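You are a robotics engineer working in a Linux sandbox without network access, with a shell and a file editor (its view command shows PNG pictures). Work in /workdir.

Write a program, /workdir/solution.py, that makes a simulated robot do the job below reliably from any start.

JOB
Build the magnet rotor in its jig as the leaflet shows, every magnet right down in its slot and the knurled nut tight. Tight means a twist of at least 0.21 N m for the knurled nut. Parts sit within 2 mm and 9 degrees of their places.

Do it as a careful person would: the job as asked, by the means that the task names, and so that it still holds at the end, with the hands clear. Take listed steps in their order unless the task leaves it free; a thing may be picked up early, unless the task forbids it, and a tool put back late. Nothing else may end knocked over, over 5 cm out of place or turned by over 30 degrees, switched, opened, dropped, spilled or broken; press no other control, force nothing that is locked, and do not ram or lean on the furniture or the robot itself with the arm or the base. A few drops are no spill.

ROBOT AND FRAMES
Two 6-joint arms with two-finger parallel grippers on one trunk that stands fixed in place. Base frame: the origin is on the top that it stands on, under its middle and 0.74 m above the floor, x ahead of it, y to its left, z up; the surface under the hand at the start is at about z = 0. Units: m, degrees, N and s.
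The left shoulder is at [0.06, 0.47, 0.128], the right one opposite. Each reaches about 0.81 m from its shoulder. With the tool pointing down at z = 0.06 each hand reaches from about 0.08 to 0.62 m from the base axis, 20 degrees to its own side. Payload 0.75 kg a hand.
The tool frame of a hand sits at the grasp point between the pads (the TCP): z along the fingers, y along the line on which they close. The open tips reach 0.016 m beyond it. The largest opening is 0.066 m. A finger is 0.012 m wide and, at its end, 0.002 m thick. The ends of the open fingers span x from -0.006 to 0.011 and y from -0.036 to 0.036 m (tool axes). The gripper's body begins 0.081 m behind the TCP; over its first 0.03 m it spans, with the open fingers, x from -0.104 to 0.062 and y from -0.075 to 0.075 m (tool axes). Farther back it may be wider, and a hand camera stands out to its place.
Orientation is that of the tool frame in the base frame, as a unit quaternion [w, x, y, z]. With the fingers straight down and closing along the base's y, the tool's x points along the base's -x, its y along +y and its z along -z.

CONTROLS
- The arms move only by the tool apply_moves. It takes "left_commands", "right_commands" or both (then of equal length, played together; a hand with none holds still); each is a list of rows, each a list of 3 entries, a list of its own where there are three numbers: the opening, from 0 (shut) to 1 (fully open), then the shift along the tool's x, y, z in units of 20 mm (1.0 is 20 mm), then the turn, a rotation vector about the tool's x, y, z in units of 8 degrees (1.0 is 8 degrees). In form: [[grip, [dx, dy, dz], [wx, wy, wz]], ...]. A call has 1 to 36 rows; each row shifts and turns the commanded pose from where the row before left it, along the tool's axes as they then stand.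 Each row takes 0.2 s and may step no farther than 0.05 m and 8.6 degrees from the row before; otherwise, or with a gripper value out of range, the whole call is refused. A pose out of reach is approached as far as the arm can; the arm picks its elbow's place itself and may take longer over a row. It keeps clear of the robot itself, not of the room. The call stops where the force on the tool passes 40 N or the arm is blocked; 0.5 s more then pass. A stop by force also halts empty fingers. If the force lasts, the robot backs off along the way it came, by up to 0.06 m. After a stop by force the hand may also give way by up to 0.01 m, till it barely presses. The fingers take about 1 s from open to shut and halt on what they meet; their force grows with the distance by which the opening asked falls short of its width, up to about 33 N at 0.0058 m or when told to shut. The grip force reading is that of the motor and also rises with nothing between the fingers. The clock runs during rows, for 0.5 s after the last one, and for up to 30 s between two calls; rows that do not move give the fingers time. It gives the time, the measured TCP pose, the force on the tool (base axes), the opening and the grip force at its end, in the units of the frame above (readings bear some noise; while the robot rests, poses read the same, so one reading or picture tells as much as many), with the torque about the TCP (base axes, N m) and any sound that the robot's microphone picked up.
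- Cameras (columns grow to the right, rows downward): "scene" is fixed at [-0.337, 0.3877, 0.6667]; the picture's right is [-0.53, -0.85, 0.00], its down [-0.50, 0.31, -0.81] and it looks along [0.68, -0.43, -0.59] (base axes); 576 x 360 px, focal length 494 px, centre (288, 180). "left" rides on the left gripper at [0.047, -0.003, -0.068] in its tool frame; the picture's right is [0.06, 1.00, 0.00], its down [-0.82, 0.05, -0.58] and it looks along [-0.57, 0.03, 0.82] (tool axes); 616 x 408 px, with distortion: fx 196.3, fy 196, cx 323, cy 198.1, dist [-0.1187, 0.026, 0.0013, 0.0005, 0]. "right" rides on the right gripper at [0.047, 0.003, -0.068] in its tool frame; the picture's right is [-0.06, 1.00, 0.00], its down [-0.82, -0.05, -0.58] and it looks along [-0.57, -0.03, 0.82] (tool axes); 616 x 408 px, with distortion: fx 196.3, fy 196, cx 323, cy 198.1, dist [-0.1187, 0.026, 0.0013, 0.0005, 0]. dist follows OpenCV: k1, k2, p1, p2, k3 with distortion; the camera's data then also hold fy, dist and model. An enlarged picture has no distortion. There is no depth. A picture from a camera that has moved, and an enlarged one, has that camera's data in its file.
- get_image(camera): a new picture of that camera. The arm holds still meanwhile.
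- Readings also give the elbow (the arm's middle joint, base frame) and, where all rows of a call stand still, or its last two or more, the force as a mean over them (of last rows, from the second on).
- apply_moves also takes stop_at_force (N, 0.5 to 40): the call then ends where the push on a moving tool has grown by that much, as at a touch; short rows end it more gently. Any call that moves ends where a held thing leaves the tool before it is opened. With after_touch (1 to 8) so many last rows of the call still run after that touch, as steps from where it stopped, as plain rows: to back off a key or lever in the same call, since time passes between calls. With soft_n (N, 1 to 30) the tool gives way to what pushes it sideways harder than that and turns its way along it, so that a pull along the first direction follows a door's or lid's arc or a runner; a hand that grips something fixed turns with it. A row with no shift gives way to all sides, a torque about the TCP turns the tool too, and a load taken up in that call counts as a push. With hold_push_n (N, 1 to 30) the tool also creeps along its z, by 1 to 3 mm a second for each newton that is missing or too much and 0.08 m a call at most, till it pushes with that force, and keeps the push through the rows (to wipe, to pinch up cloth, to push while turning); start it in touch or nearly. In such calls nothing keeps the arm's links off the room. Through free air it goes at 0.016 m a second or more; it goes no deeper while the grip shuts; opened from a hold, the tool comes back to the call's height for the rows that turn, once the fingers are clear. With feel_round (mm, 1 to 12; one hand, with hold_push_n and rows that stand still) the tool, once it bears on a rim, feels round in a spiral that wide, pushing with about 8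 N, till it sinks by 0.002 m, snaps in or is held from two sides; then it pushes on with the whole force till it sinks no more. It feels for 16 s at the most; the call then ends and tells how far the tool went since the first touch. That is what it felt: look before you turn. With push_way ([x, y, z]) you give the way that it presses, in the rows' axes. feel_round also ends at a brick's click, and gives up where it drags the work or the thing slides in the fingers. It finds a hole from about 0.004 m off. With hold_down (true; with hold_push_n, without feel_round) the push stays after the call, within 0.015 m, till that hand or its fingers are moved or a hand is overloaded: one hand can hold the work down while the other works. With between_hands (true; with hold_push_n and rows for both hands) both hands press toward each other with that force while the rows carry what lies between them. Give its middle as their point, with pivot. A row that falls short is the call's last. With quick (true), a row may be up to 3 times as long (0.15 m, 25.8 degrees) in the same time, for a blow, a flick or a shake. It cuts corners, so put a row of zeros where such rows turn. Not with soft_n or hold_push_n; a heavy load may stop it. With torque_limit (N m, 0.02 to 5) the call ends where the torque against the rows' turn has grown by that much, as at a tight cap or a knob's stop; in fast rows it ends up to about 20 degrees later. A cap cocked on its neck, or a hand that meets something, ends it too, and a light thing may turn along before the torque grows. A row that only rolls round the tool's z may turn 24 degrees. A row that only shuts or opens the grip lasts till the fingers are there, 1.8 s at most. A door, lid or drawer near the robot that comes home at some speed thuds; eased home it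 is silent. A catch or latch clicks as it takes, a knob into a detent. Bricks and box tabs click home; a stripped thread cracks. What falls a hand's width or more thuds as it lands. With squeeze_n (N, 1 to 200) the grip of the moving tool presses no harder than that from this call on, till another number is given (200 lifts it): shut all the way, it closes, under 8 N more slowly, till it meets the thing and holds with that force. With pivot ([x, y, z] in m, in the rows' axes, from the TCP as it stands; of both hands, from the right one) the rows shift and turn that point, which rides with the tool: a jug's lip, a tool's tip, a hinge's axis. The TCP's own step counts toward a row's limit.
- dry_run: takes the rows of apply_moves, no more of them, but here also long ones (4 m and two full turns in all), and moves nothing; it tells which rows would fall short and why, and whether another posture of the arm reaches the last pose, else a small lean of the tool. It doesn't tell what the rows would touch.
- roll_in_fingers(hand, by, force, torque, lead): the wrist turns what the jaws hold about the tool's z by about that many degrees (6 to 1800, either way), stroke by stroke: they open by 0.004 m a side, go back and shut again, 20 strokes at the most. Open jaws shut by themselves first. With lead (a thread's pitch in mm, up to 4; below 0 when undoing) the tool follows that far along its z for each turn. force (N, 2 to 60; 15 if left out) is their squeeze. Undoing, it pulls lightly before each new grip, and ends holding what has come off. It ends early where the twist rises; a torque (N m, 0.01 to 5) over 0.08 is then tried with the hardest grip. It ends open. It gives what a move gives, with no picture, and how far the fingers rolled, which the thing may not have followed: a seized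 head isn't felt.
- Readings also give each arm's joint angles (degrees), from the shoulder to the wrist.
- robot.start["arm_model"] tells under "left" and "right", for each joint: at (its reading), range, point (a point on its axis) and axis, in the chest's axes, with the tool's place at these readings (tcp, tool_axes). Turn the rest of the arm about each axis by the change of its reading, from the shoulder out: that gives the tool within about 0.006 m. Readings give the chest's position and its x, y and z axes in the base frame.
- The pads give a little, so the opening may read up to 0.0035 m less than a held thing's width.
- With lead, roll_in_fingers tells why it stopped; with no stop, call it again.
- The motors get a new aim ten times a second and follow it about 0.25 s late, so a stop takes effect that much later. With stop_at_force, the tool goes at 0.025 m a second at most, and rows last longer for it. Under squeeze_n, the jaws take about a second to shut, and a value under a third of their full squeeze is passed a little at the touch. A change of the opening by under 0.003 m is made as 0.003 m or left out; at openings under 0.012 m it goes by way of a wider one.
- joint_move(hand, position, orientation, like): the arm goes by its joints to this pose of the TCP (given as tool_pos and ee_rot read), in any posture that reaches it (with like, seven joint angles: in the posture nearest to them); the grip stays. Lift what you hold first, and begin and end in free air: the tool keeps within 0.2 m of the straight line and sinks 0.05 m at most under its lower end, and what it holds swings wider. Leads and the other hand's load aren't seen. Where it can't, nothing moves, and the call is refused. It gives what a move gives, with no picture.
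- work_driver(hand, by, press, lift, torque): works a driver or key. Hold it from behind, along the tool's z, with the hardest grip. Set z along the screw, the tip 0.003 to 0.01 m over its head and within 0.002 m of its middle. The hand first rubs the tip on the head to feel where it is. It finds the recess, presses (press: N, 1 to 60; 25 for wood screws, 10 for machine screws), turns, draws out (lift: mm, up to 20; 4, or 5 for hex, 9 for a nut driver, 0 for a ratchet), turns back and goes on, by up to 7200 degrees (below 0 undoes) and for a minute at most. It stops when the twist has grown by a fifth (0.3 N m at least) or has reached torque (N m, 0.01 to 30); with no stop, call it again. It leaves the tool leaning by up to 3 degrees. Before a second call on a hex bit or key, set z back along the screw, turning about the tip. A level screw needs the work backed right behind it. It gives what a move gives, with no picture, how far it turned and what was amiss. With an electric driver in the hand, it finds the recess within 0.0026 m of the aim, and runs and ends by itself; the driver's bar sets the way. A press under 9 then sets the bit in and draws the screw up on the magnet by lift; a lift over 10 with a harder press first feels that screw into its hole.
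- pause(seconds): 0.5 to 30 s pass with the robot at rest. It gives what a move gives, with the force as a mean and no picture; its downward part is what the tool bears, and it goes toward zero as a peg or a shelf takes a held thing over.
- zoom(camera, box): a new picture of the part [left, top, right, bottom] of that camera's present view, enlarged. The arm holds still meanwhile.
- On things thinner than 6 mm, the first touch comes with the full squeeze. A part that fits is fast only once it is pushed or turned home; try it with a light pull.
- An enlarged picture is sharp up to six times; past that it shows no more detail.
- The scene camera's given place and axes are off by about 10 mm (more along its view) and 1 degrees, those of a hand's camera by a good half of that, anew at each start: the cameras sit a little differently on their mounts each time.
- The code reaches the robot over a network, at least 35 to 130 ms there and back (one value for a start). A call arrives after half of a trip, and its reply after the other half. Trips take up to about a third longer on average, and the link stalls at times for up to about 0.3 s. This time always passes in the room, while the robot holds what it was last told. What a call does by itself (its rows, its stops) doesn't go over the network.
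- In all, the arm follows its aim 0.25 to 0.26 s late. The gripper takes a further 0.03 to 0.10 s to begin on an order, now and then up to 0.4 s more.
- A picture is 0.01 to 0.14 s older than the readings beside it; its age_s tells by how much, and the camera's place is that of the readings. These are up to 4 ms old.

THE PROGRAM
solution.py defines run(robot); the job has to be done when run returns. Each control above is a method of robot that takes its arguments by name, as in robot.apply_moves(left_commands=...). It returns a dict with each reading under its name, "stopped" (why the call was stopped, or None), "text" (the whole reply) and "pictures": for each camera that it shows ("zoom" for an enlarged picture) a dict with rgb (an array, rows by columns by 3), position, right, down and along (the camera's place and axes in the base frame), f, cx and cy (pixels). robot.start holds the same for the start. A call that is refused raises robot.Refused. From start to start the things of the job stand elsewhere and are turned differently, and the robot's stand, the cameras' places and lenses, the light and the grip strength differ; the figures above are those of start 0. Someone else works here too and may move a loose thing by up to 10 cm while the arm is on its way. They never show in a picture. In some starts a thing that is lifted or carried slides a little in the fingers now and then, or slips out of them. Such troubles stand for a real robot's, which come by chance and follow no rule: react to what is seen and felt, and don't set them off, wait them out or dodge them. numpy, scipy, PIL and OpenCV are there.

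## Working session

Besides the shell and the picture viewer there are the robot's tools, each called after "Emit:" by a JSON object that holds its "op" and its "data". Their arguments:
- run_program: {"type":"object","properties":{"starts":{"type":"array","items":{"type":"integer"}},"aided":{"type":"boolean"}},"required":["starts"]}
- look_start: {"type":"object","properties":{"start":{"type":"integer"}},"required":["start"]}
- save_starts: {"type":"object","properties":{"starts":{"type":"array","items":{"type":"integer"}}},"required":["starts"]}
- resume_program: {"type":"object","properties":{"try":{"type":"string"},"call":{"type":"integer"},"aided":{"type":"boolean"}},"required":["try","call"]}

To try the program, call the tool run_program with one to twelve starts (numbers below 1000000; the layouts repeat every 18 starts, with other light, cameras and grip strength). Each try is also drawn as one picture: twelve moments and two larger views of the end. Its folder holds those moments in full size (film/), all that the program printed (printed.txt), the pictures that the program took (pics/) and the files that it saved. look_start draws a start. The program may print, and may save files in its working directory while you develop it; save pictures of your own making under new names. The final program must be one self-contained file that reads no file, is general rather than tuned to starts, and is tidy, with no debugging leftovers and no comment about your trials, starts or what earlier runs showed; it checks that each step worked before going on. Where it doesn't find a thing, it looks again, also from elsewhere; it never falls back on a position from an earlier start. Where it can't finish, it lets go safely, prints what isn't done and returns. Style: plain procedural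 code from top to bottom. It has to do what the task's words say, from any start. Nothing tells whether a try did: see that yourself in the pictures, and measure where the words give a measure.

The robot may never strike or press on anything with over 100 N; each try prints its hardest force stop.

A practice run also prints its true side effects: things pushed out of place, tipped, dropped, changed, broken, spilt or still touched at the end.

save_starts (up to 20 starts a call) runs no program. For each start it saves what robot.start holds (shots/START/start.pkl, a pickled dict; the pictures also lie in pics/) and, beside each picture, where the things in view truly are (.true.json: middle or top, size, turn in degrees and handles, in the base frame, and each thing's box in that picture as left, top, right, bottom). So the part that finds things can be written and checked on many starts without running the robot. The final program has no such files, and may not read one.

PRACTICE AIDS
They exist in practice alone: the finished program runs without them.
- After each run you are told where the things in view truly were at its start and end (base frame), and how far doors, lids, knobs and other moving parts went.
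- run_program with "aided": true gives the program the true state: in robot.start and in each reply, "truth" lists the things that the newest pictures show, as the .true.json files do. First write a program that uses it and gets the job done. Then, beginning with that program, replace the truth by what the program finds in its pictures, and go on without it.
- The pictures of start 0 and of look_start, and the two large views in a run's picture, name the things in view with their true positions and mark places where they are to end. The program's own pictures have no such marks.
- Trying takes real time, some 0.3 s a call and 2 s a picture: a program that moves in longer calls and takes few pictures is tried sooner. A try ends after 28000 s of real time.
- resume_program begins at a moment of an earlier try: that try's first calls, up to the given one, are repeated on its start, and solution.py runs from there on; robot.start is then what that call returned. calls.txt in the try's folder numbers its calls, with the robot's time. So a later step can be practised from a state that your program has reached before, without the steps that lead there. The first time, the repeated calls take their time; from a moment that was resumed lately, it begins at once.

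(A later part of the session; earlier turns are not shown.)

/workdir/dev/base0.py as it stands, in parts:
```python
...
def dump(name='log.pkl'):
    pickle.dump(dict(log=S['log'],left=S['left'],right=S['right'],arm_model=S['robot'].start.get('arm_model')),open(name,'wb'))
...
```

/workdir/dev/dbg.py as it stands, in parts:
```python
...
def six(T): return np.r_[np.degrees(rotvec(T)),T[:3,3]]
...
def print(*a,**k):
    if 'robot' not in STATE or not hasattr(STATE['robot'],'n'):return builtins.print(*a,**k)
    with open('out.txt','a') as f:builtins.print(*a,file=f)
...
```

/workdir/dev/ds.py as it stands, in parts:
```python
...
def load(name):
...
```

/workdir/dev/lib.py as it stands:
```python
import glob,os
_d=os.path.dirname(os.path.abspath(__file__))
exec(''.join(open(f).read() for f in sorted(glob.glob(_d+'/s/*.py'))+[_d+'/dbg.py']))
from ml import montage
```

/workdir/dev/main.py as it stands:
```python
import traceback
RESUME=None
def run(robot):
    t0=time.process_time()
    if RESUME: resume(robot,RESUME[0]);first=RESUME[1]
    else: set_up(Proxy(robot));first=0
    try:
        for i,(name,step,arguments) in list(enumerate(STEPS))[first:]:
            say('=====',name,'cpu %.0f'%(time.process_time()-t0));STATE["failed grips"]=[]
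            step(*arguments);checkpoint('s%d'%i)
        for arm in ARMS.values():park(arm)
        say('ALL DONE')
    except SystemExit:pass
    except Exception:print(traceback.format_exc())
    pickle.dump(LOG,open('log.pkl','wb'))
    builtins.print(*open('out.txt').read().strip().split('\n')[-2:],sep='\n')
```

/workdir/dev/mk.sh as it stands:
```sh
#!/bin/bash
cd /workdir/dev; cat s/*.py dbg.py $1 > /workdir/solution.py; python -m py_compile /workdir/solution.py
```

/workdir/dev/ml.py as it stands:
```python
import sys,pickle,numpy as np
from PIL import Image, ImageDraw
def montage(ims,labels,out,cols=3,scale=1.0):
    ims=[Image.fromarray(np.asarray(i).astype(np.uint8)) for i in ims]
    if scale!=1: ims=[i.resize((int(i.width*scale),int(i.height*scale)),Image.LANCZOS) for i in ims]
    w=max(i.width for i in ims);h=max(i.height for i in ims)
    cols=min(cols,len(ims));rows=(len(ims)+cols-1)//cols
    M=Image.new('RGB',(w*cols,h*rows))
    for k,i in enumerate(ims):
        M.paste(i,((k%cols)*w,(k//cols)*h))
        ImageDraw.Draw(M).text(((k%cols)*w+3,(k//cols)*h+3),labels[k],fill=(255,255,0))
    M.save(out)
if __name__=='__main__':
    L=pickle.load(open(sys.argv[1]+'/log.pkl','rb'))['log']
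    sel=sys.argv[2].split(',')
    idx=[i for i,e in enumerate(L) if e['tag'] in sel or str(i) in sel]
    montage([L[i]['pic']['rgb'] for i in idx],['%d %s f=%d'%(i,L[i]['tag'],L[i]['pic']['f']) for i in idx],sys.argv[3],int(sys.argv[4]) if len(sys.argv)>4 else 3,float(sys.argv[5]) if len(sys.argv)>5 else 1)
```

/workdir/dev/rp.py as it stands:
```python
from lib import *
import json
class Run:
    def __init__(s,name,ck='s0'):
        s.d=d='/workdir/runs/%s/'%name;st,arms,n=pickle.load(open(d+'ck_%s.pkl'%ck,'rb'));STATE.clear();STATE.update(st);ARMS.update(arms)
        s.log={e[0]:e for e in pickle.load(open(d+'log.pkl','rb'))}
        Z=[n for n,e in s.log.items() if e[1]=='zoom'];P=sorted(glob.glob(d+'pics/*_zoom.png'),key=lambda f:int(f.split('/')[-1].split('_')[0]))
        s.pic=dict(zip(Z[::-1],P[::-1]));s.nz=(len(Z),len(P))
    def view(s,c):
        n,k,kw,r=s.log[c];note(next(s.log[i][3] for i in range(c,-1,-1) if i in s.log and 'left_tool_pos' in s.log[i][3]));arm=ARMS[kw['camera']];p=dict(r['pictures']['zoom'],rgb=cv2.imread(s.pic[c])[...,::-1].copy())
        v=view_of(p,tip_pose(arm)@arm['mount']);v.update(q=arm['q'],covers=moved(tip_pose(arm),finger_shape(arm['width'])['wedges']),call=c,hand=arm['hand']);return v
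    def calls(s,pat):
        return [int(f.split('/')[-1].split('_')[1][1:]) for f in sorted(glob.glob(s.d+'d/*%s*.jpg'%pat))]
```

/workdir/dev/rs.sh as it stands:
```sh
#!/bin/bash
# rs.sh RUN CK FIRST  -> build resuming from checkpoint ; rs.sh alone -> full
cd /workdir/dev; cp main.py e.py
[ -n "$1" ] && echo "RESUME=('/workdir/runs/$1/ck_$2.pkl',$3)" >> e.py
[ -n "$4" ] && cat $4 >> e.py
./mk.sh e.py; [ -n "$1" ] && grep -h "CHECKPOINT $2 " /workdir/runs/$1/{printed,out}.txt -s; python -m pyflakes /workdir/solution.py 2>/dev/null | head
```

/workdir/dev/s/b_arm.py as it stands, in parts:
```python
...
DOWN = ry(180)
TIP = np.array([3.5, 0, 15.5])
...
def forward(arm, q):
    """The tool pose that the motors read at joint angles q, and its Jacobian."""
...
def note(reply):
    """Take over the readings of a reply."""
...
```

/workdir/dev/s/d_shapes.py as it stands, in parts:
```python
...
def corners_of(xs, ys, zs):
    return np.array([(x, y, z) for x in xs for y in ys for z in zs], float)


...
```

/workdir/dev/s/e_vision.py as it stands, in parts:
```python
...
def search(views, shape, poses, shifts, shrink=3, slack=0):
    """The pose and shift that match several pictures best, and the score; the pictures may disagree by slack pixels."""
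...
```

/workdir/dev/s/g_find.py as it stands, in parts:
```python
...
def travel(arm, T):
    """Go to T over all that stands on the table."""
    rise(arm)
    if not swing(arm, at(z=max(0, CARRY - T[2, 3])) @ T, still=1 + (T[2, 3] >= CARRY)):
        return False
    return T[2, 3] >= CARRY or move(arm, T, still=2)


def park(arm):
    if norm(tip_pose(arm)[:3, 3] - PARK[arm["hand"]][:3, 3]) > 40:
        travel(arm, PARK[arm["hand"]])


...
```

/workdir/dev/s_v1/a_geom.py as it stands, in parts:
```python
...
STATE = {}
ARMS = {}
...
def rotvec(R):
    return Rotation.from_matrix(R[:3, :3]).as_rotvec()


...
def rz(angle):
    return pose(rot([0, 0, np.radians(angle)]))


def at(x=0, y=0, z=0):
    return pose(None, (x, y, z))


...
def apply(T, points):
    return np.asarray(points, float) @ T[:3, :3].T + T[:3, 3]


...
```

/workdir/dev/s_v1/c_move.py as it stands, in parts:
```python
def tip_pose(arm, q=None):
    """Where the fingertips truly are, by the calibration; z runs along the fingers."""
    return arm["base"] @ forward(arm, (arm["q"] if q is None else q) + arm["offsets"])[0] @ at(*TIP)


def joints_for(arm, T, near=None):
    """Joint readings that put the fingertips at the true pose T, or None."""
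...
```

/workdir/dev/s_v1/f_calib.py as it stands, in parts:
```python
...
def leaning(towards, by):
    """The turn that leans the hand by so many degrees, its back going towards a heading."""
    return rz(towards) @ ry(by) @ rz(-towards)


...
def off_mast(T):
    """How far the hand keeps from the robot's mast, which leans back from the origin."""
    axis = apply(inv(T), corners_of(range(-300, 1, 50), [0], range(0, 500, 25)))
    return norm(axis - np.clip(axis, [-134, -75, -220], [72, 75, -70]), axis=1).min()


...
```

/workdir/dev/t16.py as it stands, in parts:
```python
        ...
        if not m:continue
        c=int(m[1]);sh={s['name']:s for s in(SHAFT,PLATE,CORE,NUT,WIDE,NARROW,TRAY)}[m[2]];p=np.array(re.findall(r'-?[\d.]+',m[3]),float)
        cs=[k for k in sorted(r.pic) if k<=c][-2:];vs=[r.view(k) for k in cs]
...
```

Emit:
{"op": "resume_program", "data": {"try": "037_start4", "call": 220}}

```text
start 4: the program ran to its end; ended at 830 s after 244 calls; force stops 0; side effects: none; picture: runs/041_start4/film.png
truly, at the start (base frame, m): rotor shaft middle [0.331, 0.246, 0.042], turned 83.0 degrees; brass end plate middle [0.25, 0.309, 0.018], turned -90.0 degrees; brass end plate middle [0.25, 0.221, 0.018], turned -90.0 degrees; slotted rotor core middle [0.042, 0.286, 0.015], turned 149.0 degrees; wide magnet middle [0.243, -0.109, 0.019], turned -90.0 degrees; wide magnet middle [0.243, -0.153, 0.019], turned -90.0 degrees; wide magnet middle [0.243, -0.197, 0.019], turned -90.0 degrees; wide magnet middle [0.243, -0.241, 0.019], turned -90.0 degrees; narrow magnet middle [0.183, -0.109, 0.019], turned -90.0 degrees; narrow magnet middle [0.183, -0.153, 0.019], turned -90.0 degrees; narrow magnet middle [0.183, -0.197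, 0.019], turned -90.0 degrees; narrow magnet middle [0.183, -0.241, 0.019], turned -90.0 degrees; knurled nut middle [0.137, 0.079, 0.012], turned -42.0 degrees; leaflet middle [0.515, 0.069, 0.133], turned -93.0 degrees
truly, at the end (base frame, m): rotor shaft middle [0.185, 0.05, 0.05], turned 89.0 degrees; brass end plate middle [0.185, 0.05, 0.038], turned -108.0 degrees; brass end plate middle [0.25, 0.221, 0.018], turned -90.0 degrees; slotted rotor core middle [0.185, 0.05, 0.055], turned 86.0 degrees; wide magnet middle [0.184, 0.036, 0.055], turned -4.0 degrees; wide magnet middle [0.199, 0.049, 0.055], turned -94.0 degrees; wide magnet middle [0.186, 0.064, 0.055], turned -4.0 degrees; wide magnet middle [0.171, 0.051, 0.055], turned 86.0 degrees; narrow magnet middle [0.184, 0.028, 0.055], turned 176.0 degrees; narrow magnet middle [0.208, 0.048, 0.055], turned -94.0 degrees; narrow magnet middle [0.187, 0.073, 0.055], turned 176.0 degrees; narrow magnet middle [0.163, 0.052, 0.055], turned -94.0 degrees; knurled nut middle [0.137, 0.079, 0.012], turned -42.0 degrees
  return _methods._mean(a, axis=axis, dtype=dtype,
  ret = ret.dtype.type(ret / rcount)
CHECKPOINT s5 call 462 t 819.3
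[464 830s] ALL DONE
```

```bash
cd /workdir/dev; grep -v "face \|CHECK" /workdir/runs/041_start4/out.txt | cut -c1-420
```

```text
[220 382s] ===== the wide magnets cpu 0
[220 382s] candidates tray 0.95(213,-175,14 t0) 0.50(213,-262,14 t0) 0.35(153,-130,17 t0) 0.31(256,325,14 t0) 0.31(249,288,15 t0)
[226 430s] confirm tray [213.11 -175.92  16.28] tilt 0 score 1.18 share 0.88
[227 438s] plan wide magnet right True cost 12.0 w 18.9 [  0.03 -25.00   0.15 244.20 -109.84  24.56] [ 19.63 -19.59  88.56 185.72  36.93  60.78]
[239 461s] shut [ -0.72   0.55  -0.02] w 17.9
     core 0.98 0.1,0.2,0.2,0.2 core 0.95 0.2,0.0,0.2,0.3
[245 469s] in hand wide magnet 1.00 [  0.35  -0.36  -0.19   0.39  -0.04  -1.52]
[248 474s] before [ -1.77  -0.22  32.30] [-0.3, 1.7, 3.5]
  [call 249 apply_moves stopped: stopped in row 10 (right hand): it sank and bears again, or is held from two sides; the commanded pose is now the measured one]
[249 484s] after [  1.26  -4.25  24.38] [-1.1, -1.9, -0.8] ["right joints allow a turn about the tool's z of: [190.0, -150.0]", 'the right tool went since the first touch: [0.0029, -0.005, -0.0054]', 'stopped in row 10 (right hand): it sank and bears again, or is held from two sides; the commanded pose is now the measured one']
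     core 0.98 0.9,0.4,0.1,0.0 core 0.93 0.9,0.5,-0.0,0.4
[254 486s] in hand wide magnet 0.98 [ -1.09  -8.42  -0.64  -1.03   0.07  -0.66]
[257 491s] before [  0.70  -0.40  33.26] [-0.5, 1.1, 3.6]
  [call 258 apply_moves stopped: stopped in row 10 (right hand): it sank and bears again, or is held from two sides; the commanded pose is now the measured one]
[258 499s] after [ -0.82   1.13  12.41] [-0.8, 1.7, -0.5] ["right joints allow a turn about the tool's z of: [190.0, -160.0]", 'the right tool went since the first touch: [-0.0023, -0.0001, -0.0176]', 'stopped in row 10 (right hand): it sank and bears again, or is held from two sides; the commanded pose is now the measured one']
[264 504s] slot 0.50 0 0
[264 504s] plan wide magnet right True cost 13.3 w 18.9 [  0.02 -15.00   0.15 243.83 -153.84  24.39] [  0.02 -15.00   0.12 200.47  49.69  60.60]
[275 519s] shut [ -0.32  -0.54   0.28] w 17.9
     core 0.90 -0.1,-0.4,-0.5,0.3 core 0.91 0.1,-0.3,-0.0,0.6
[281 526s] in hand wide magnet 1.00 [  0.61  -0.36   0.94  -0.03  -0.06  -1.05]
[284 531s] before [  1.36   0.90  30.17] [-0.3, 3.7, 3.5]
  [call 285 apply_moves stopped: stopped in row 10 (right hand): it sank and bears again, or is held from two sides; the commanded pose is now the measured one]
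[285 539s] after [  0.78   0.51  11.26] [0.1, 10.2, 7.7] ["right joints allow a turn about the tool's z of: [90.0, -260.0]", 'the right tool went since the first touch: [-0.0019, -0.0011, -0.0179]', 'stopped in row 10 (right hand): it sank and bears again, or is held from two sides; the commanded pose is now the measured one']
[291 544s] slot 0.51 0 0
[291 544s] plan wide magnet right True cost 12.0 w 18.9 [  0.03 -25.00   0.15 244.43 -197.84  24.57] [ 19.63 -19.59  88.56 185.66  64.93  60.78]
[302 559s] shut [  0.89  -0.24   0.62] w 17.9
     core 0.93 1.4,-0.1,0.3,0.3 core 0.92 1.5,-0.2,-0.1,0.6
[308 567s] in hand wide magnet 0.99 [ -0.15  -0.03  -0.46   1.05  -0.14  -0.92]
[311 572s] before [  2.52   0.11  33.97] [0.1, 1.7, 4.1]
[312 589s] after [  2.63   0.45  28.55] [1.5, 2.0, 7.8] ["right joints allow a turn about the tool's z of: [190.0, -150.0]", 'the right tool went since the first touch: [-0.0004, -0.0008, -0.0008]']
     core 0.95 -1.0,0.4,0.0,-0.3 core 0.95 -1.0,0.2,-0.1,0.4
[317 592s] in hand wide magnet 0.99 [ -0.07   1.23  -0.14  -0.10   0.03  -0.98]
[320 596s] before [ -0.24   1.51  33.19] [1.0, 1.4, 3.5]
  [call 321 apply_moves stopped: stopped in row 10 (right hand): it sank and bears again, or is held from two sides; the commanded pose is now the measured one]
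[321 605s] after [ -0.19  -0.45  14.25] [1.1, 4.2, 2.0] ["right joints allow a turn about the tool's z of: [190.0, -150.0]", 'the right tool went since the first touch: [-0.0002, -0.004, -0.0158]', 'stopped in row 10 (right hand): it sank and bears again, or is held from two sides; the commanded pose is now the measured one']
[327 611s] slot 0.53 0 0
[327 611s] plan wide magnet right True cost 13.6 w 18.9 [  0.03 -25.00   0.15 244.55 -241.84  24.57] [-38.93  -0.04 -175.62 170.42  49.63  60.78]
[338 626s] shut [  0.70   0.69   0.38] w 17.9
     core 0.98 -1.8,-0.4,0.5,0.1 core 0.96 -1.8,0.0,-0.1,0.5
[344 637s] in hand wide magnet 0.97 [ -2.24  -0.67  -5.46   0.62   0.16  -1.45]
[347 642s] before [ -0.57   0.97  30.23] [5.4, 14.4, 0.5]
  [call 348 apply_moves stopped: stopped in row 10 (right hand): it sank and bears again, or is held from two sides; the commanded pose is now the measured one]
[348 647s] after [ -0.50   0.61  14.22] [2.2, 3.6, 2.9] ["right joints allow a turn about the tool's z of: [270.0, -70.0]", 'the right tool went since the first touch: [0.0005, -0.0008, -0.0149]', 'stopped in row 10 (right hand): it sank and bears again, or is held from two sides; the commanded pose is now the measured one']
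[354 653s] slot 0.49 0 0
[354 653s] ===== the narrow magnets cpu 45
[354 653s] plan narrow magnet right True cost 12.0 w 12.9 [-38.92  -0.06 -175.59 181.67 -110.00  24.56] [ 19.63 -19.59  88.56 185.73  28.43  60.78]
[365 667s] shut [ -0.11  -0.05   1.33] w 11.8
     core 0.96 -2.5,-0.1,0.1,0.1 core 0.92 -2.4,-0.3,-0.2,0.5
[371 675s] in hand narrow magnet 0.97 [ -0.01   0.48   0.02   0.07  -0.02  -1.22]
[374 680s] before [  0.75  -1.71  33.97] [0.6, 0.5, 4.4]
  [call 375 apply_moves stopped: stopped in row 10 (right hand): it sank and bears again, or is held from two sides; the commanded pose is now the measured one]
[375 688s] after [ -1.32   0.30  13.41] [-0.7, -5.9, -2.0] ["right joints allow a turn about the tool's z of: [190.0, -150.0]", 'the right tool went since the first touch: [-0.0027, 0.0008, -0.0162]', 'stopped in row 10 (right hand): it sank and bears again, or is held from two sides; the commanded pose is now the measured one']
[381 694s] slot 0.54 0 0
[381 694s] plan narrow magnet right True cost 12.0 w 4.8 [ 19.63 -19.59  88.59 183.05 -152.73  24.56] [ 19.63 -19.59  88.56 208.19  50.98  60.78]
[392 708s] shut [ -1.23   0.11  -1.19] w 3.9
     core 0.98 -4.8,0.3,0.1,0.2 core 0.95 -4.8,-0.2,-0.2,0.5
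[398 714s] in hand narrow magnet 0.96 [  0.11   0.81   0.48  -0.68  -0.19  -1.60]
[401 719s] before [ -1.91   1.71  32.76] [0.6, 2.0, 4.1]
  [call 402 apply_moves stopped: stopped in row 10 (right hand): it sank and bears again, or is held from two sides; the commanded pose is now the measured one]
[402 731s] after [  0.63  -0.70  11.16] [-0.3, 1.4, 3.1] ["right joints allow a turn about the tool's z of: [190.0, -150.0]", 'the right tool went since the first touch: [0.0018, -0.0041, -0.019]', 'stopped in row 10 (right hand): it sank and bears again, or is held from two sides; the commanded pose is now the measured one']
[408 736s] slot 0.53 0 0
[408 736s] plan narrow magnet right True cost 12.0 w 12.9 [-38.92  -0.06 -175.59 181.90 -198.00  24.57] [ 19.63 -19.59  88.56 185.64  73.43  60.78]
[419 752s] shut [ -0.15   0.43   0.37] w 11.8
     core 0.98 -4.7,0.5,0.1,0.1 core 0.94 -4.7,0.2,-0.1,0.4
[425 760s] in hand narrow magnet 0.95 [  0.23  -0.32   0.80   1.13  -0.11  -1.16]
[428 765s] before [ -1.36  -0.38  33.16] [0.0, -1.8, 2.7]
  [call 429 apply_moves stopped: stopped in row 10 (right hand): it sank and bears again, or is held from two sides; the commanded pose is now the measured one]
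[429 770s] after [ -0.37   0.79  11.76] [1.6, 4.0, 5.2] ["right joints allow a turn about the tool's z of: [180.0, -160.0]", 'the right tool went since the first touch: [0.0001, -0.0009, -0.017]', 'stopped in row 10 (right hand): it sank and bears again, or is held from two sides; the commanded pose is now the measured one']
[435 776s] slot 0.50 0 0
[435 776s] plan narrow magnet right True cost 12.0 w 4.8 [ 19.63 -19.59  88.59 183.28 -240.73  24.57] [ 19.63 -19.59  88.56 163.19  50.88  60.78]
[446 791s] shut [  0.19   0.21  -0.14] w 3.9
     core 0.95 -4.5,0.3,0.1,0.5 core 0.94 -4.4,0.1,-0.1,0.4
[452 798s] in hand narrow magnet 0.93 [  0.13   0.76  -0.19   0.51  -0.06  -1.54]
[455 802s] before [  1.96  -0.00  33.31] [0.8, 1.2, 3.8]
  [call 456 apply_moves stopped: stopped in row 10 (right hand): it sank and bears again, or is held from two sides; the commanded pose is now the measured one]
[456 815s] after [ -0.94   2.14  12.04] [-0.3, -2.1, 2.2] ["right joints allow a turn about the tool's z of: [180.0, -160.0]", 'the right tool went since the first touch: [-0.0033, 0.0007, -0.0176]', 'stopped in row 10 (right hand): it sank and bears again, or is held from two sides; the commanded pose is now the measured one']
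[462 819s] slot 0.51 0 0
[464 830s] ALL DONE
```

```bash
cd /workdir/dev
for n in 115 120 124 125; do echo == $n; grep -B7 -A1 "ERR" /workdir/runs/039_start$n/out.txt | cut -c1-200; done; python - <<'EOF'
import pickle
L=pickle.load(open('/workdir/runs/041_start4/log.pkl','rb'))
print([k for k in L[30][3].keys()])
EOF
```

```text
== 115
[131 262s] confirm plate [296.09 309.69  17.53] tilt 0 shares 0.94 0.93
[142 281s] shut [  0.56  -0.37   0.64] w 57.1
[146 288s] dropped plate [247.76 116.86 134.32]
[150 297s] confirm shaft [326.21 121.98  41.99] tilt 0 shares 0.85 0.78
[161 312s] shut [ -0.12  -0.52   0.36] w 9.8
[164 316s] dropped shaft [326.26 124.54  60.15]
[169 330s] confirm core [351.47 425.35  16.71] tilt 0 shares 0.94 0.81
ERR core Mishap("the core isn't where it was")
[186 368s] shut [ -0.21   0.73  -0.14] w 17.8
== 120
[107 184s] brass end plate [300.14 217.48  18.00] -90.0 0
[111 194s] slotted rotor core [358.67   5.07  15.00] 51.0 0
[115 204s] knurled nut [173.36 106.35   8.00] 18.0 180
[130 246s] confirm plate [301.06 305.51  16.90] tilt 0 shares 0.93 0.89
[142 271s] shut [ -0.75   0.65   1.25] w 57.0
[146 277s] dropped plate [265.17 178.50 130.45]
[150 285s] confirm shaft [144.09 362.53  41.99] tilt 0 shares 0.79 0.78
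ERR shaft Mishap("the fingers didn't get round the shaft")
[165 316s] confirm nut [174.06 107.62   8.65] tilt 180 shares 0.67 0.63
== 124
[130 253s] confirm plate [352.74 309.17  16.72] tilt 0 shares 0.90 0.89
[142 279s] shut [  0.60   0.30   1.13] w 57.1
[146 286s] dropped plate [316.38 181.98 132.23]
[150 296s] confirm shaft [382.31  40.90  41.99] tilt 0 shares 0.76 0.73
[162 318s] shut [  0.46  -0.67  -0.01] w 9.8
[167 325s] dropped shaft [361.66  44.20 125.64]
[172 337s] confirm nut [183.50 263.44   6.57] tilt 0 shares 0.81 0.80
ERR nut Mishap("the nut isn't where it was")
[181 358s] confirm core [309.02 475.51  14.95] tilt 0 shares 0.93 0.76
== 125
[151 291s] confirm shaft [183.78 376.09  41.98] tilt 0 shares 0.89 0.80
[162 307s] shut [ -0.30   0.03  -2.81] w 9.9
[166 314s] dropped shaft [254.89 130.14 139.62]
[170 323s] confirm nut [175.70 284.71   7.94] tilt 0 shares 0.86 0.82
[181 341s] shut [  0.33   0.82  -0.87] w 28.6
[185 348s] dropped nut [249.07 111.58 133.87]
[189 360s] confirm core [353.83 468.51  14.52] tilt 0 shares 0.98 0.95
ERR core Mishap("the fingers didn't get round the core")
[209 390s] shut [  0.18  -0.55  -0.11] w 17.9
['stopped', 'time', 'left_tool_pos', 'left_ee_rot', 'left_ft_force', 'left_mean force', 'left_moment', 'left_gripper_width', 'left_grip_force', 'left_joint angles', 'left_elbow', 'right_tool_pos', 'right_ee_rot', 'right_ft_force', 'right_mean force', 'right_moment', 'right_gripper_width', 'right_grip_force', 'right_joint angles', 'right_elbow', "right joints allow a turn about the tool's z of", 'chest position', 'chest axes', 'pictures']
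```

```bash
cd /workdir/dev; python - <<'EOF'
from rp import *
for name,c0,c1 in (('039_start120',150,162),('039_start125',189,202),('039_start115',169,176),('039_start124',172,178)):
    r=Run(name);print(name)
    for c in range(c0,c1):
        n,k,kw,rep=r.log[c]
        if 'left_tool_pos' in rep:
            note(rep);a=ARMS['left'];print(c,k,len(kw.get('left_commands',[])),tip_pose(a)[:3,3],np.degrees(a['q']),rep['left_ft_force'],rep['stopped'])
        else:print(c,k)
EOF
python - <<'EOF'
import sys;sys.path.insert(0,'/workdir/dev')
import glob,cv2
from ml import montage
fs=[]
for n,cs in ((120,range(150,162)),(125,range(189,202)),(115,range(169,176)),(124,range(172,178))):
    fs+=[f for f in sorted(glob.glob('/workdir/runs/039_start%d/d/*.jpg'%n)) if int(f.split('/')[-1].split('_')[1][1:]) in cs][-3:]
montage([cv2.imread(f)[...,::-1] for f in fs],['']*len(fs),'/workdir/m1.png',3,.55)
EOF
```

```text
039_start120
150 zoom
151 apply_moves 1 [210.66 362.82 162.78] [ 23.30 -12.61 118.97   7.67 103.01 161.91] [-4.6, 1.0, -1.5] None
152 apply_moves 36 [164.25 361.68 144.34] [ 42.95 -32.26 133.07  -0.61  87.93   4.80] [4.3, -4.3, 3.2] None
153 apply_moves 13 [144.47 361.84 137.54] [ 54.38 -42.71 139.49  -3.63  83.30 -56.51] [4.2, -3.6, 3.1] None
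154 apply_moves 4 [145.42 362.49 117.74] [ 53.95 -41.38 142.70  -3.65  79.43 -56.87] [-2.3, 0.4, 4.9] None
155 zoom
156 apply_moves 4 [146.06 362.65  96.72] [ 53.58 -39.84 146.09  -3.65  74.64 -48.48] [-1.4, 0.8, 4.5] None
157 zoom
158 apply_moves 7 [146.01 362.13  75.75] [ 53.82 -37.91 149.35  -3.68  69.54 -51.99] [-0.5, -0.4, 4.6] None
159 apply_moves 7 [145.16 362.31  75.76] [ 54.04 -37.79 149.29  -3.68  69.76 -50.84] [-0.2, 1.8, 5.1] None
160 apply_moves 3 [144.98 364.37 132.32] [ 53.67 -41.56 139.97  -3.72  83.18 -52.08] [-0.5, -2.5, -5.3] None
161 joint_move 0 [144.88 363.37 134.90] [ 54.11 -41.91 139.63  -3.83  83.36 -51.22] [1.2, -0.6, -5.8] None
039_start125
189 zoom
190 apply_moves 1 [306.03 551.38 130.29] [-50.02  -8.50 128.00  38.17  84.28 160.90] [4.1, 5.6, -0.3] None
191 apply_moves 20 [354.78 481.28 143.79] [-13.57 -19.42 125.79  15.80  63.18 109.30] [3.6, 1.9, 0.7] None
192 apply_moves 7 [347.75 484.82  61.77] [-14.84 -12.06 136.28  19.98  48.22 102.19] [1.9, 0.5, 4.4] None
193 zoom
194 apply_moves 5 [353.44 474.57  41.15] [-12.15  -8.44 137.43  21.22  43.32 101.69] [0.5, 0.6, 4.8] None
195 zoom
196 apply_moves 3 [354.11 475.20  34.63] [-12.56  -7.43 138.11  22.71  41.73 100.58] [1.8, 0.2, 5.1] None
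197 apply_moves 4 [354.76 469.95  24.19] [-11.21  -5.61 138.63  23.19  39.64 100.18] [1.1, 1.4, 4.5] None
198 apply_moves 4 [354.12 471.71  18.06] [-11.75  -4.55 139.05  24.18  38.67  99.21] [0.9, 0.0, 3.5] None
199 apply_moves 0 [353.70 471.64  17.66] [-11.74  -4.54 139.13  24.17  38.61  99.26] [0.6, -0.2, 3.7] None
200 apply_moves 0 [353.07 471.43  16.85] [-11.75  -4.43 139.20  24.24  38.62  99.21] [-0.5, 0.2, 2.8] None
201 apply_moves 0 [352.87 471.44  16.56] [-11.76  -4.40 139.24  24.26  38.59  99.24] [-1.2, -0.2, 2.8] None
039_start115
169 zoom
170 apply_moves 1 [315.18 514.12 134.73] [-45.78 -12.57 132.81  46.11  78.41 162.83] [-0.7, 0.0, 2.4] None
171 apply_moves 36 [328.81 471.10 132.27] [-16.59 -11.00 120.97  21.23  75.38  16.20] [-1.7, -0.6, 0.2] None
172 apply_moves 36 [346.42 425.44 140.88] [ 11.58 -16.99 122.71  -3.02  65.31 -135.72] [6.4, -0.4, 1.4] None
173 apply_moves 3 [346.82 422.46 140.14] [ 12.92 -17.43 123.42  -4.31  64.27 -142.67] [7.0, -0.5, 1.6] None
174 apply_moves 6 [345.39 423.16  64.95] [ 13.20 -10.63 132.64  -5.59  49.54 -140.11] [0.4, 0.9, 3.9] None
175 zoom
039_start124
172 zoom
173 apply_moves 1 [221.36 183.24 133.12] [ 60.17  27.74  77.30   1.77 121.33 -119.26] [-4.5, 6.6, -1.0] None
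174 apply_moves 10 [183.94 263.95 136.54] [ 59.13 -20.60 125.18   1.18  76.17 -89.88] [5.1, -5.0, 3.0] None
175 apply_moves 7 [181.88 263.11  52.30] [ 59.75 -12.95 136.04   1.19  58.17 -89.81] [0.9, -1.0, 3.5] None
176 zoom
177 apply_moves 5 [180.40 264.17 134.20] [ 59.77 -20.65 125.68   1.26  76.02 -89.61] [0.9, 0.5, -4.7] None
```

View /workdir/m1.png

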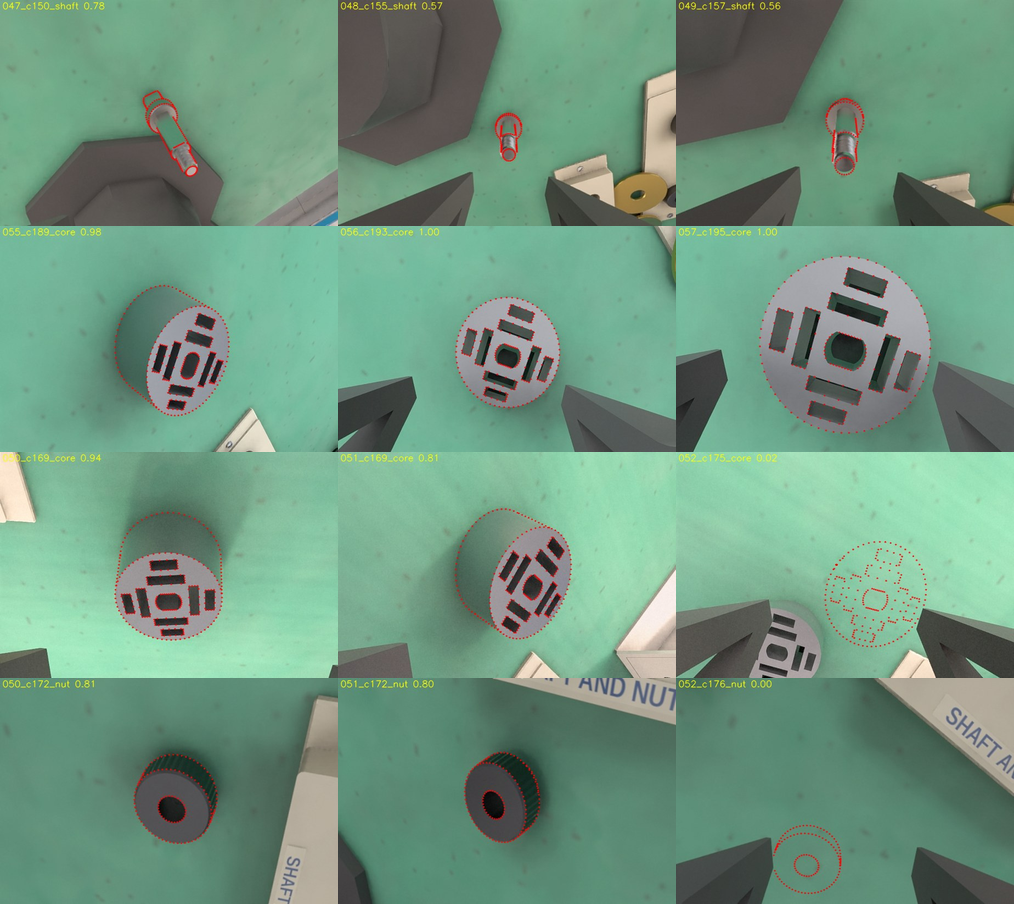

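```bash
cd /workdir/dev; cat > x4.py <<'EOF'
def dry():
    arm=ARMS['left'];park(ARMS['right']);travel(arm,at(250,330,200)@rz(-40)@DOWN);out=[];rng=np.random.default_rng(0)
    while len(out)<420:
        if len(out)<300:
            a=rng.uniform(-2.2,0.6);r=rng.uniform(90,220);p=np.array([60+r*np.cos(a),470+r*np.sin(a),5])
        else:
            a=rng.uniform(-1.2,2);r=rng.uniform(60,170);p=np.array([r*np.cos(a),r*np.sin(a),5])
        T=at(*p)@leaning(rng.uniform(0,360),rng.choice([0,0,15,30]))@rz(rng.uniform(0,360))@DOWN
        qs=[joints_for(arm,at(z=z)@T) for z in (195,135,115,95,75,55,35,15,0)]
        qs=qs[:[q is None for q in qs+[None]].index(True)]
        if len(qs)<2 or max(abs(a-b).max() for a,b in zip(qs,qs[1:]))>1:continue
        path=[arm['q']+(qs[0]-arm['q'])*s for s in np.arange(1,9)/8]+qs[1:];rows=[];C=arm['command']
        for q in path:
            N=forward(arm,q)[0];S=inv(C)@N;rows.append([1.0,(S[:3,3]/20).tolist(),(np.degrees(rotvec(S))/8).tolist()]);C=N
        try:t=STATE['robot'].r.dry_run(left_commands=rows)['text']
        except Exception as e:t=repr(e)
        out.append((T,qs,t))
    pickle.dump((ARMS,out),open('dry.pkl','wb'))
STEPS=[STEPS[0],('h',dry,())]
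EOF
./rs.sh 037_start4 s0 1 x4.py
```

```text
CHECKPOINT s0 call 99 t 179.4
```

Emit:
{"op": "resume_program", "data": {"try": "037_start4", "call": 99}}

```text
start 4: the program ran to its end; ended at 228 s after 422 calls; force stops 0; side effects: none; picture: runs/042_start4/film.png
truly, at the start (base frame, m): rotor shaft middle [0.331, 0.246, 0.042], turned 83.0 degrees; brass end plate middle [0.25, 0.309, 0.018], turned -90.0 degrees; brass end plate middle [0.25, 0.221, 0.018], turned -90.0 degrees; slotted rotor core middle [0.042, 0.286, 0.015], turned 149.0 degrees; wide magnet middle [0.243, -0.109, 0.019], turned -90.0 degrees; wide magnet middle [0.243, -0.153, 0.019], turned -90.0 degrees; wide magnet middle [0.243, -0.197, 0.019], turned -90.0 degrees; wide magnet middle [0.243, -0.241, 0.019], turned -90.0 degrees; narrow magnet middle [0.183, -0.109, 0.019], turned -90.0 degrees; narrow magnet middle [0.183, -0.153, 0.019], turned -90.0 degrees; narrow magnet middle [0.183, -0.197, 0.019], turned -90.0 degrees; narrow magnet middle [0.183, -0.241, 0.019], turned -90.0 degrees; knurled nut middle [0.137, 0.079, 0.012], turned -42.0 degrees; leaflet middle [0.515, 0.069, 0.133], turned -93.0 degrees
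truly, at the end (base frame, m): rotor shaft middle [0.331, 0.246, 0.042], turned 83.0 degrees; brass end plate middle [0.25, 0.309, 0.018], turned -90.0 degrees; brass end plate middle [0.25, 0.221, 0.018], turned -90.0 degrees; slotted rotor core middle [0.042, 0.286, 0.015], turned 149.0 degrees; wide magnet middle [0.243, -0.109, 0.019], turned -90.0 degrees; wide magnet middle [0.243, -0.153, 0.019], turned -90.0 degrees; wide magnet middle [0.243, -0.197, 0.019], turned -90.0 degrees; wide magnet middle [0.243, -0.241, 0.019], turned -90.0 degrees; narrow magnet middle [0.183, -0.109, 0.019], turned -90.0 degrees; narrow magnet middle [0.183, -0.153, 0.019], turned -90.0 degrees; narrow magnet middle [0.183, -0.197, 0.019], turned -90.0 degrees; narrow magnet middle [0.183, -0.241, 0.019], turned -90.0 degrees; knurled nut middle [0.137, 0.079, 0.012], turned -42.0 degrees
CHECKPOINT s1 call 100 t 184.2
[101 228s] ALL DONE
```

```bash
cd /workdir/dev; python - <<'EOF'
from lib import *
import re,collections
A,out=pickle.load(open('/workdir/runs/042_start4/dry.pkl','rb'));ARMS.update(A)
c=collections.Counter(re.sub(r'-?[\d.]+','#',t) for _,_,t in out)
for k,v in c.most_common(12):print(v,k[:400])
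print([t for _,_,t in out if 'short' in t][:6])
print(np.degrees(ARMS['left']['limits']))
EOF
```

```text
225 every row is in reach
57 left hand would fall short: row # (row #: the arm would meet the robot's body; short by # m and # degrees; no clear posture reaches the last pose from here; it does with the tool turned by [#, #, #] degrees about the base axes)
32 left hand would fall short: row #, # (row #: the arm would meet the robot's body; short by # m and # degrees; no clear posture reaches the last pose from here)
20 left hand would fall short: row #, #, #, # (row #: the arm would meet the robot's body; short by # m and # degrees; no clear posture reaches the last pose from here)
20 left hand would fall short: row #, # (row #: the arm would meet the robot's body; short by # m and # degrees; no clear posture reaches the last pose from here; it does with the tool turned by [#, #, #] degrees about the base axes)
17 left hand would fall short: row # (row #: the arm would meet the robot's body; short by # m and # degrees; no clear posture reaches the last pose from here)
9 left hand would fall short: row #, #, #, #, # (row #: the arm would meet the robot's body; short by # m and # degrees; no clear posture reaches the last pose from here)
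8 left hand would fall short: row #, #, # (row #: the arm would meet the robot's body; short by # m and # degrees; no clear posture reaches the last pose from here)
6 left hand would fall short: row #, #, # (row #: the arm would meet the robot's body; short by # m and # degrees; no clear posture reaches the last pose from here; it does with the tool turned by [#, #, #] degrees about the base axes)
6 left hand would fall short: row #, #, #, #, #, #, #, # (row #: the arm would meet the robot's body; short by # m and # degrees; no clear posture reaches the last pose from here)
4 left hand would fall short: row #, #, #, #, # (row #: the arm would meet the robot's body; short by # m and # degrees; no clear posture reaches the last pose from here; it does with the tool turned by [#, #, #] degrees about the base axes)
3 left hand would fall short: row #, #, #, # (row #: the arm would meet the robot's body; short by # m and # degrees; no clear posture reaches the last pose from here; it does with the tool turned by [#, #, #] degrees about the base axes)
["left hand would fall short: row 12, 13 (row 12: the arm would meet the robot's body; short by 0.006 m and 0.0 degrees; no clear posture reaches the last pose from here)", "left hand would fall short: row 13, 14, 15, 16 (row 13: the arm would meet the robot's body; short by 0.012 m and 0.0 degrees; no clear posture reaches the last pose from here)", "left hand would fall short: row 14 (row 14: the arm would meet the robot's body; short by 0.022 m and 0.0 degrees; no clear posture reaches the last pose from here; it does with the tool turned by [8.0, 13.0, 0.0] degrees about the base axes)", "left hand would fall short: row 12, 13 (row 12: the arm would meet the robot's body; short by 0.009 m and 0.0 degrees; no clear posture reaches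 the last pose from here)", "left hand would fall short: row 12, 13 (row 12: the arm would meet the robot's body; short by 0.007 m and 0.0 degrees; no clear posture reaches the last pose from here)", "left hand would fall short: row 15 (row 15: the arm would meet the robot's body; short by 0.014 m and 0.0 degrees; no clear posture reaches the last pose from here; it does with the tool turned by [-6.0, 13.0, 5.0] degrees about the base axes)"]
[[-175.00 175.00]
 [-104.00  70.00]
 [  2.00 178.00]
 [-175.00 175.00]
 [-105.00 126.00]
 [-175.00 175.00]]
```

```bash
cd /workdir/dev; cat > t17.py <<'EOF'
from lib import *
import re,collections
A,out=pickle.load(open('/workdir/runs/042_start4/dry.pkl','rb'));ARMS.update(A);arm=ARMS['left']
S=[]
for i,(T,qs,t) in enumerate(out):
    m=re.search(r'short: row (\d+)',t);f=int(m[1]) if m else 99
    if f<8:continue
    for k,q in enumerate(qs):
        if k+8>f:break
        S.append((i>=300,k+8==f,forward(arm,q)[0]@at(*TIP),q))
base=[s for s in S if not s[0]];mast=[s for s in S if s[0]]
print(len(base),sum(s[1] for s in base),len(mast),sum(s[1] for s in mast))
def boxd(T,pts,lo=(-134,-75,-220),hi=(72,75,-70)):
    a=apply(inv(T),pts);return norm(a-np.clip(a,lo,hi),axis=1).min()
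def tab(name,vals,lab,edges):
    print(name,' '.join('%d:%d/%d'%(a,lab[(vals>=a)&(vals<b)].sum(),((vals>=a)&(vals<b)).sum()) for a,b in zip(edges,edges[1:])))
if __name__=='__main__':
    lab=np.array([s[1] for s in base])
    tab('elbow',np.array([np.degrees(s[3][2]) for s in base]),lab,range(125,160,2))
    tab('col',np.array([boxd(s[2],corners_of([60],[470],range(0,131,10))) for s in base]),lab,range(0,150,10))
    tab('col2',np.array([boxd(s[2],corners_of([60],[470],range(0,191,10))) for s in base]),lab,range(0,150,10))
    tab('wrist',np.array([norm(apply(s[2],[0,0,-215])-[60,470,128]) for s in base]),lab,range(100,300,10))
    tab('mid',np.array([norm(apply(s[2],[-20,0,-120])-[60,470,128]) for s in base]),lab,range(60,300,10))
    lab=np.array([s[1] for s in mast])
    tab('mast',np.array([off_mast(s[2]) for s in mast]),lab,range(0,150,10))
EOF
python t17.py
```

```text
2003 134 868 60
elbow 125:0/61 127:0/63 129:0/72 131:0/86 133:0/96 135:0/110 137:1/149 139:0/161 141:3/164 143:2/159 145:8/181 147:9/178 149:34/171 151:38/112 153:39/88 155:0/0 157:0/0
col 0:4/7 10:2/8 20:26/49 30:22/51 40:23/108 50:17/133 60:14/190 70:15/187 80:6/203 90:4/200 100:1/162 110:0/138 120:0/112 130:0/105
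col2 0:26/91 10:16/65 20:12/100 30:15/119 40:15/124 50:16/202 60:11/183 70:14/214 80:6/178 90:2/179 100:1/138 110:0/131 120:0/86 130:0/111
wrist 100:0/0 110:0/0 120:0/0 130:0/0 140:0/0 150:0/0 160:0/0 170:0/0 180:2/14 190:46/99 200:37/120 210:27/168 220:8/180 230:9/182 240:2/182 250:2/156 260:1/159 270:0/145 280:0/113
mid 60:0/0 70:0/0 80:0/0 90:0/0 100:1/1 110:6/10 120:8/17 130:29/43 140:28/81 150:18/97 160:17/147 170:16/185 180:9/226 190:2/211 200:0/180 210:0/202 220:0/166 230:0/134 240:0/87 250:0/77 260:0/51 270:0/32 280:0/31
mast 0:56/429 10:3/108 20:1/121 30:0/25 40:0/47 50:0/28 60:0/38 70:0/33 80:0/21 90:0/0 100:0/0 110:0/18 120:0/0 130:0/0
```

```bash
cd /workdir/dev; cat > t18.py <<'EOF'
from t17 import *
from scipy.optimize import differential_evolution
lab=np.array([s[1] for s in base]);Ti=np.array([inv(s[2]) for s in base])
def d(x):
    pts=np.c_[np.full(6,60+x[7]),np.full(6,470),np.linspace(0,x[6],6)]
    a=np.einsum('nij,kj->nki',Ti[:,:3,:3],pts)+Ti[:,None,:3,3]
    return norm(a-np.clip(a,[x[0],-x[1],x[2]],[x[3],x[1],x[4]]),axis=2).min(1)
def loss(x):
    z=(d(x)-x[5])/3;return np.mean(np.logaddexp(0,np.where(lab,z,-z))*np.where(lab,3,1))
r=differential_evolution(loss,[(-150,0),(0,90),(-300,-100),(0,90),(-130,0),(10,200),(10,250),(-40,40)],maxiter=60,popsize=12,seed=1,tol=1e-3);print(r.x,r.fun)
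tab('d',d(r.x),lab,range(int(r.x[5])-30,int(r.x[5])+50,5))
for s,v in zip(base,d(r.x)):
    if s[1] and v>r.x[5]+10:print(six(s[2]@DOWN),np.degrees(s[3]),v)
EOF
python t18.py
```

```text
2003 134 868 60
[-18.53  50.76 -242.22  12.57 -31.36 126.64  25.07   0.31] 0.16220528576636092
d 96:3/3 101:11/11 106:17/17 111:27/28 116:28/49 121:25/65 126:13/65 131:6/76 136:2/83 141:0/94 146:2/108 151:0/104 156:0/108 161:0/117 166:0/104
[-33.45  20.74 149.68 150.93 489.99 138.48] [-81.35 -52.79 148.80  23.33 100.99  73.59] 146.12731048069472
[-18.36   3.80 114.21 -24.76 288.94   7.37] [133.19 -14.30 151.45 -22.72  44.87 -95.31] 147.25480198605058
[ 20.86   2.24 146.85 182.12 546.77  81.56] [-21.36 -26.31 142.77  -8.20  77.10 129.42] 137.6707242960639
[ 22.95 -35.79 156.93 104.88 344.16  61.01] [ 69.30 -10.73 138.86   1.46  81.76 -129.37] 137.72535343231613
```

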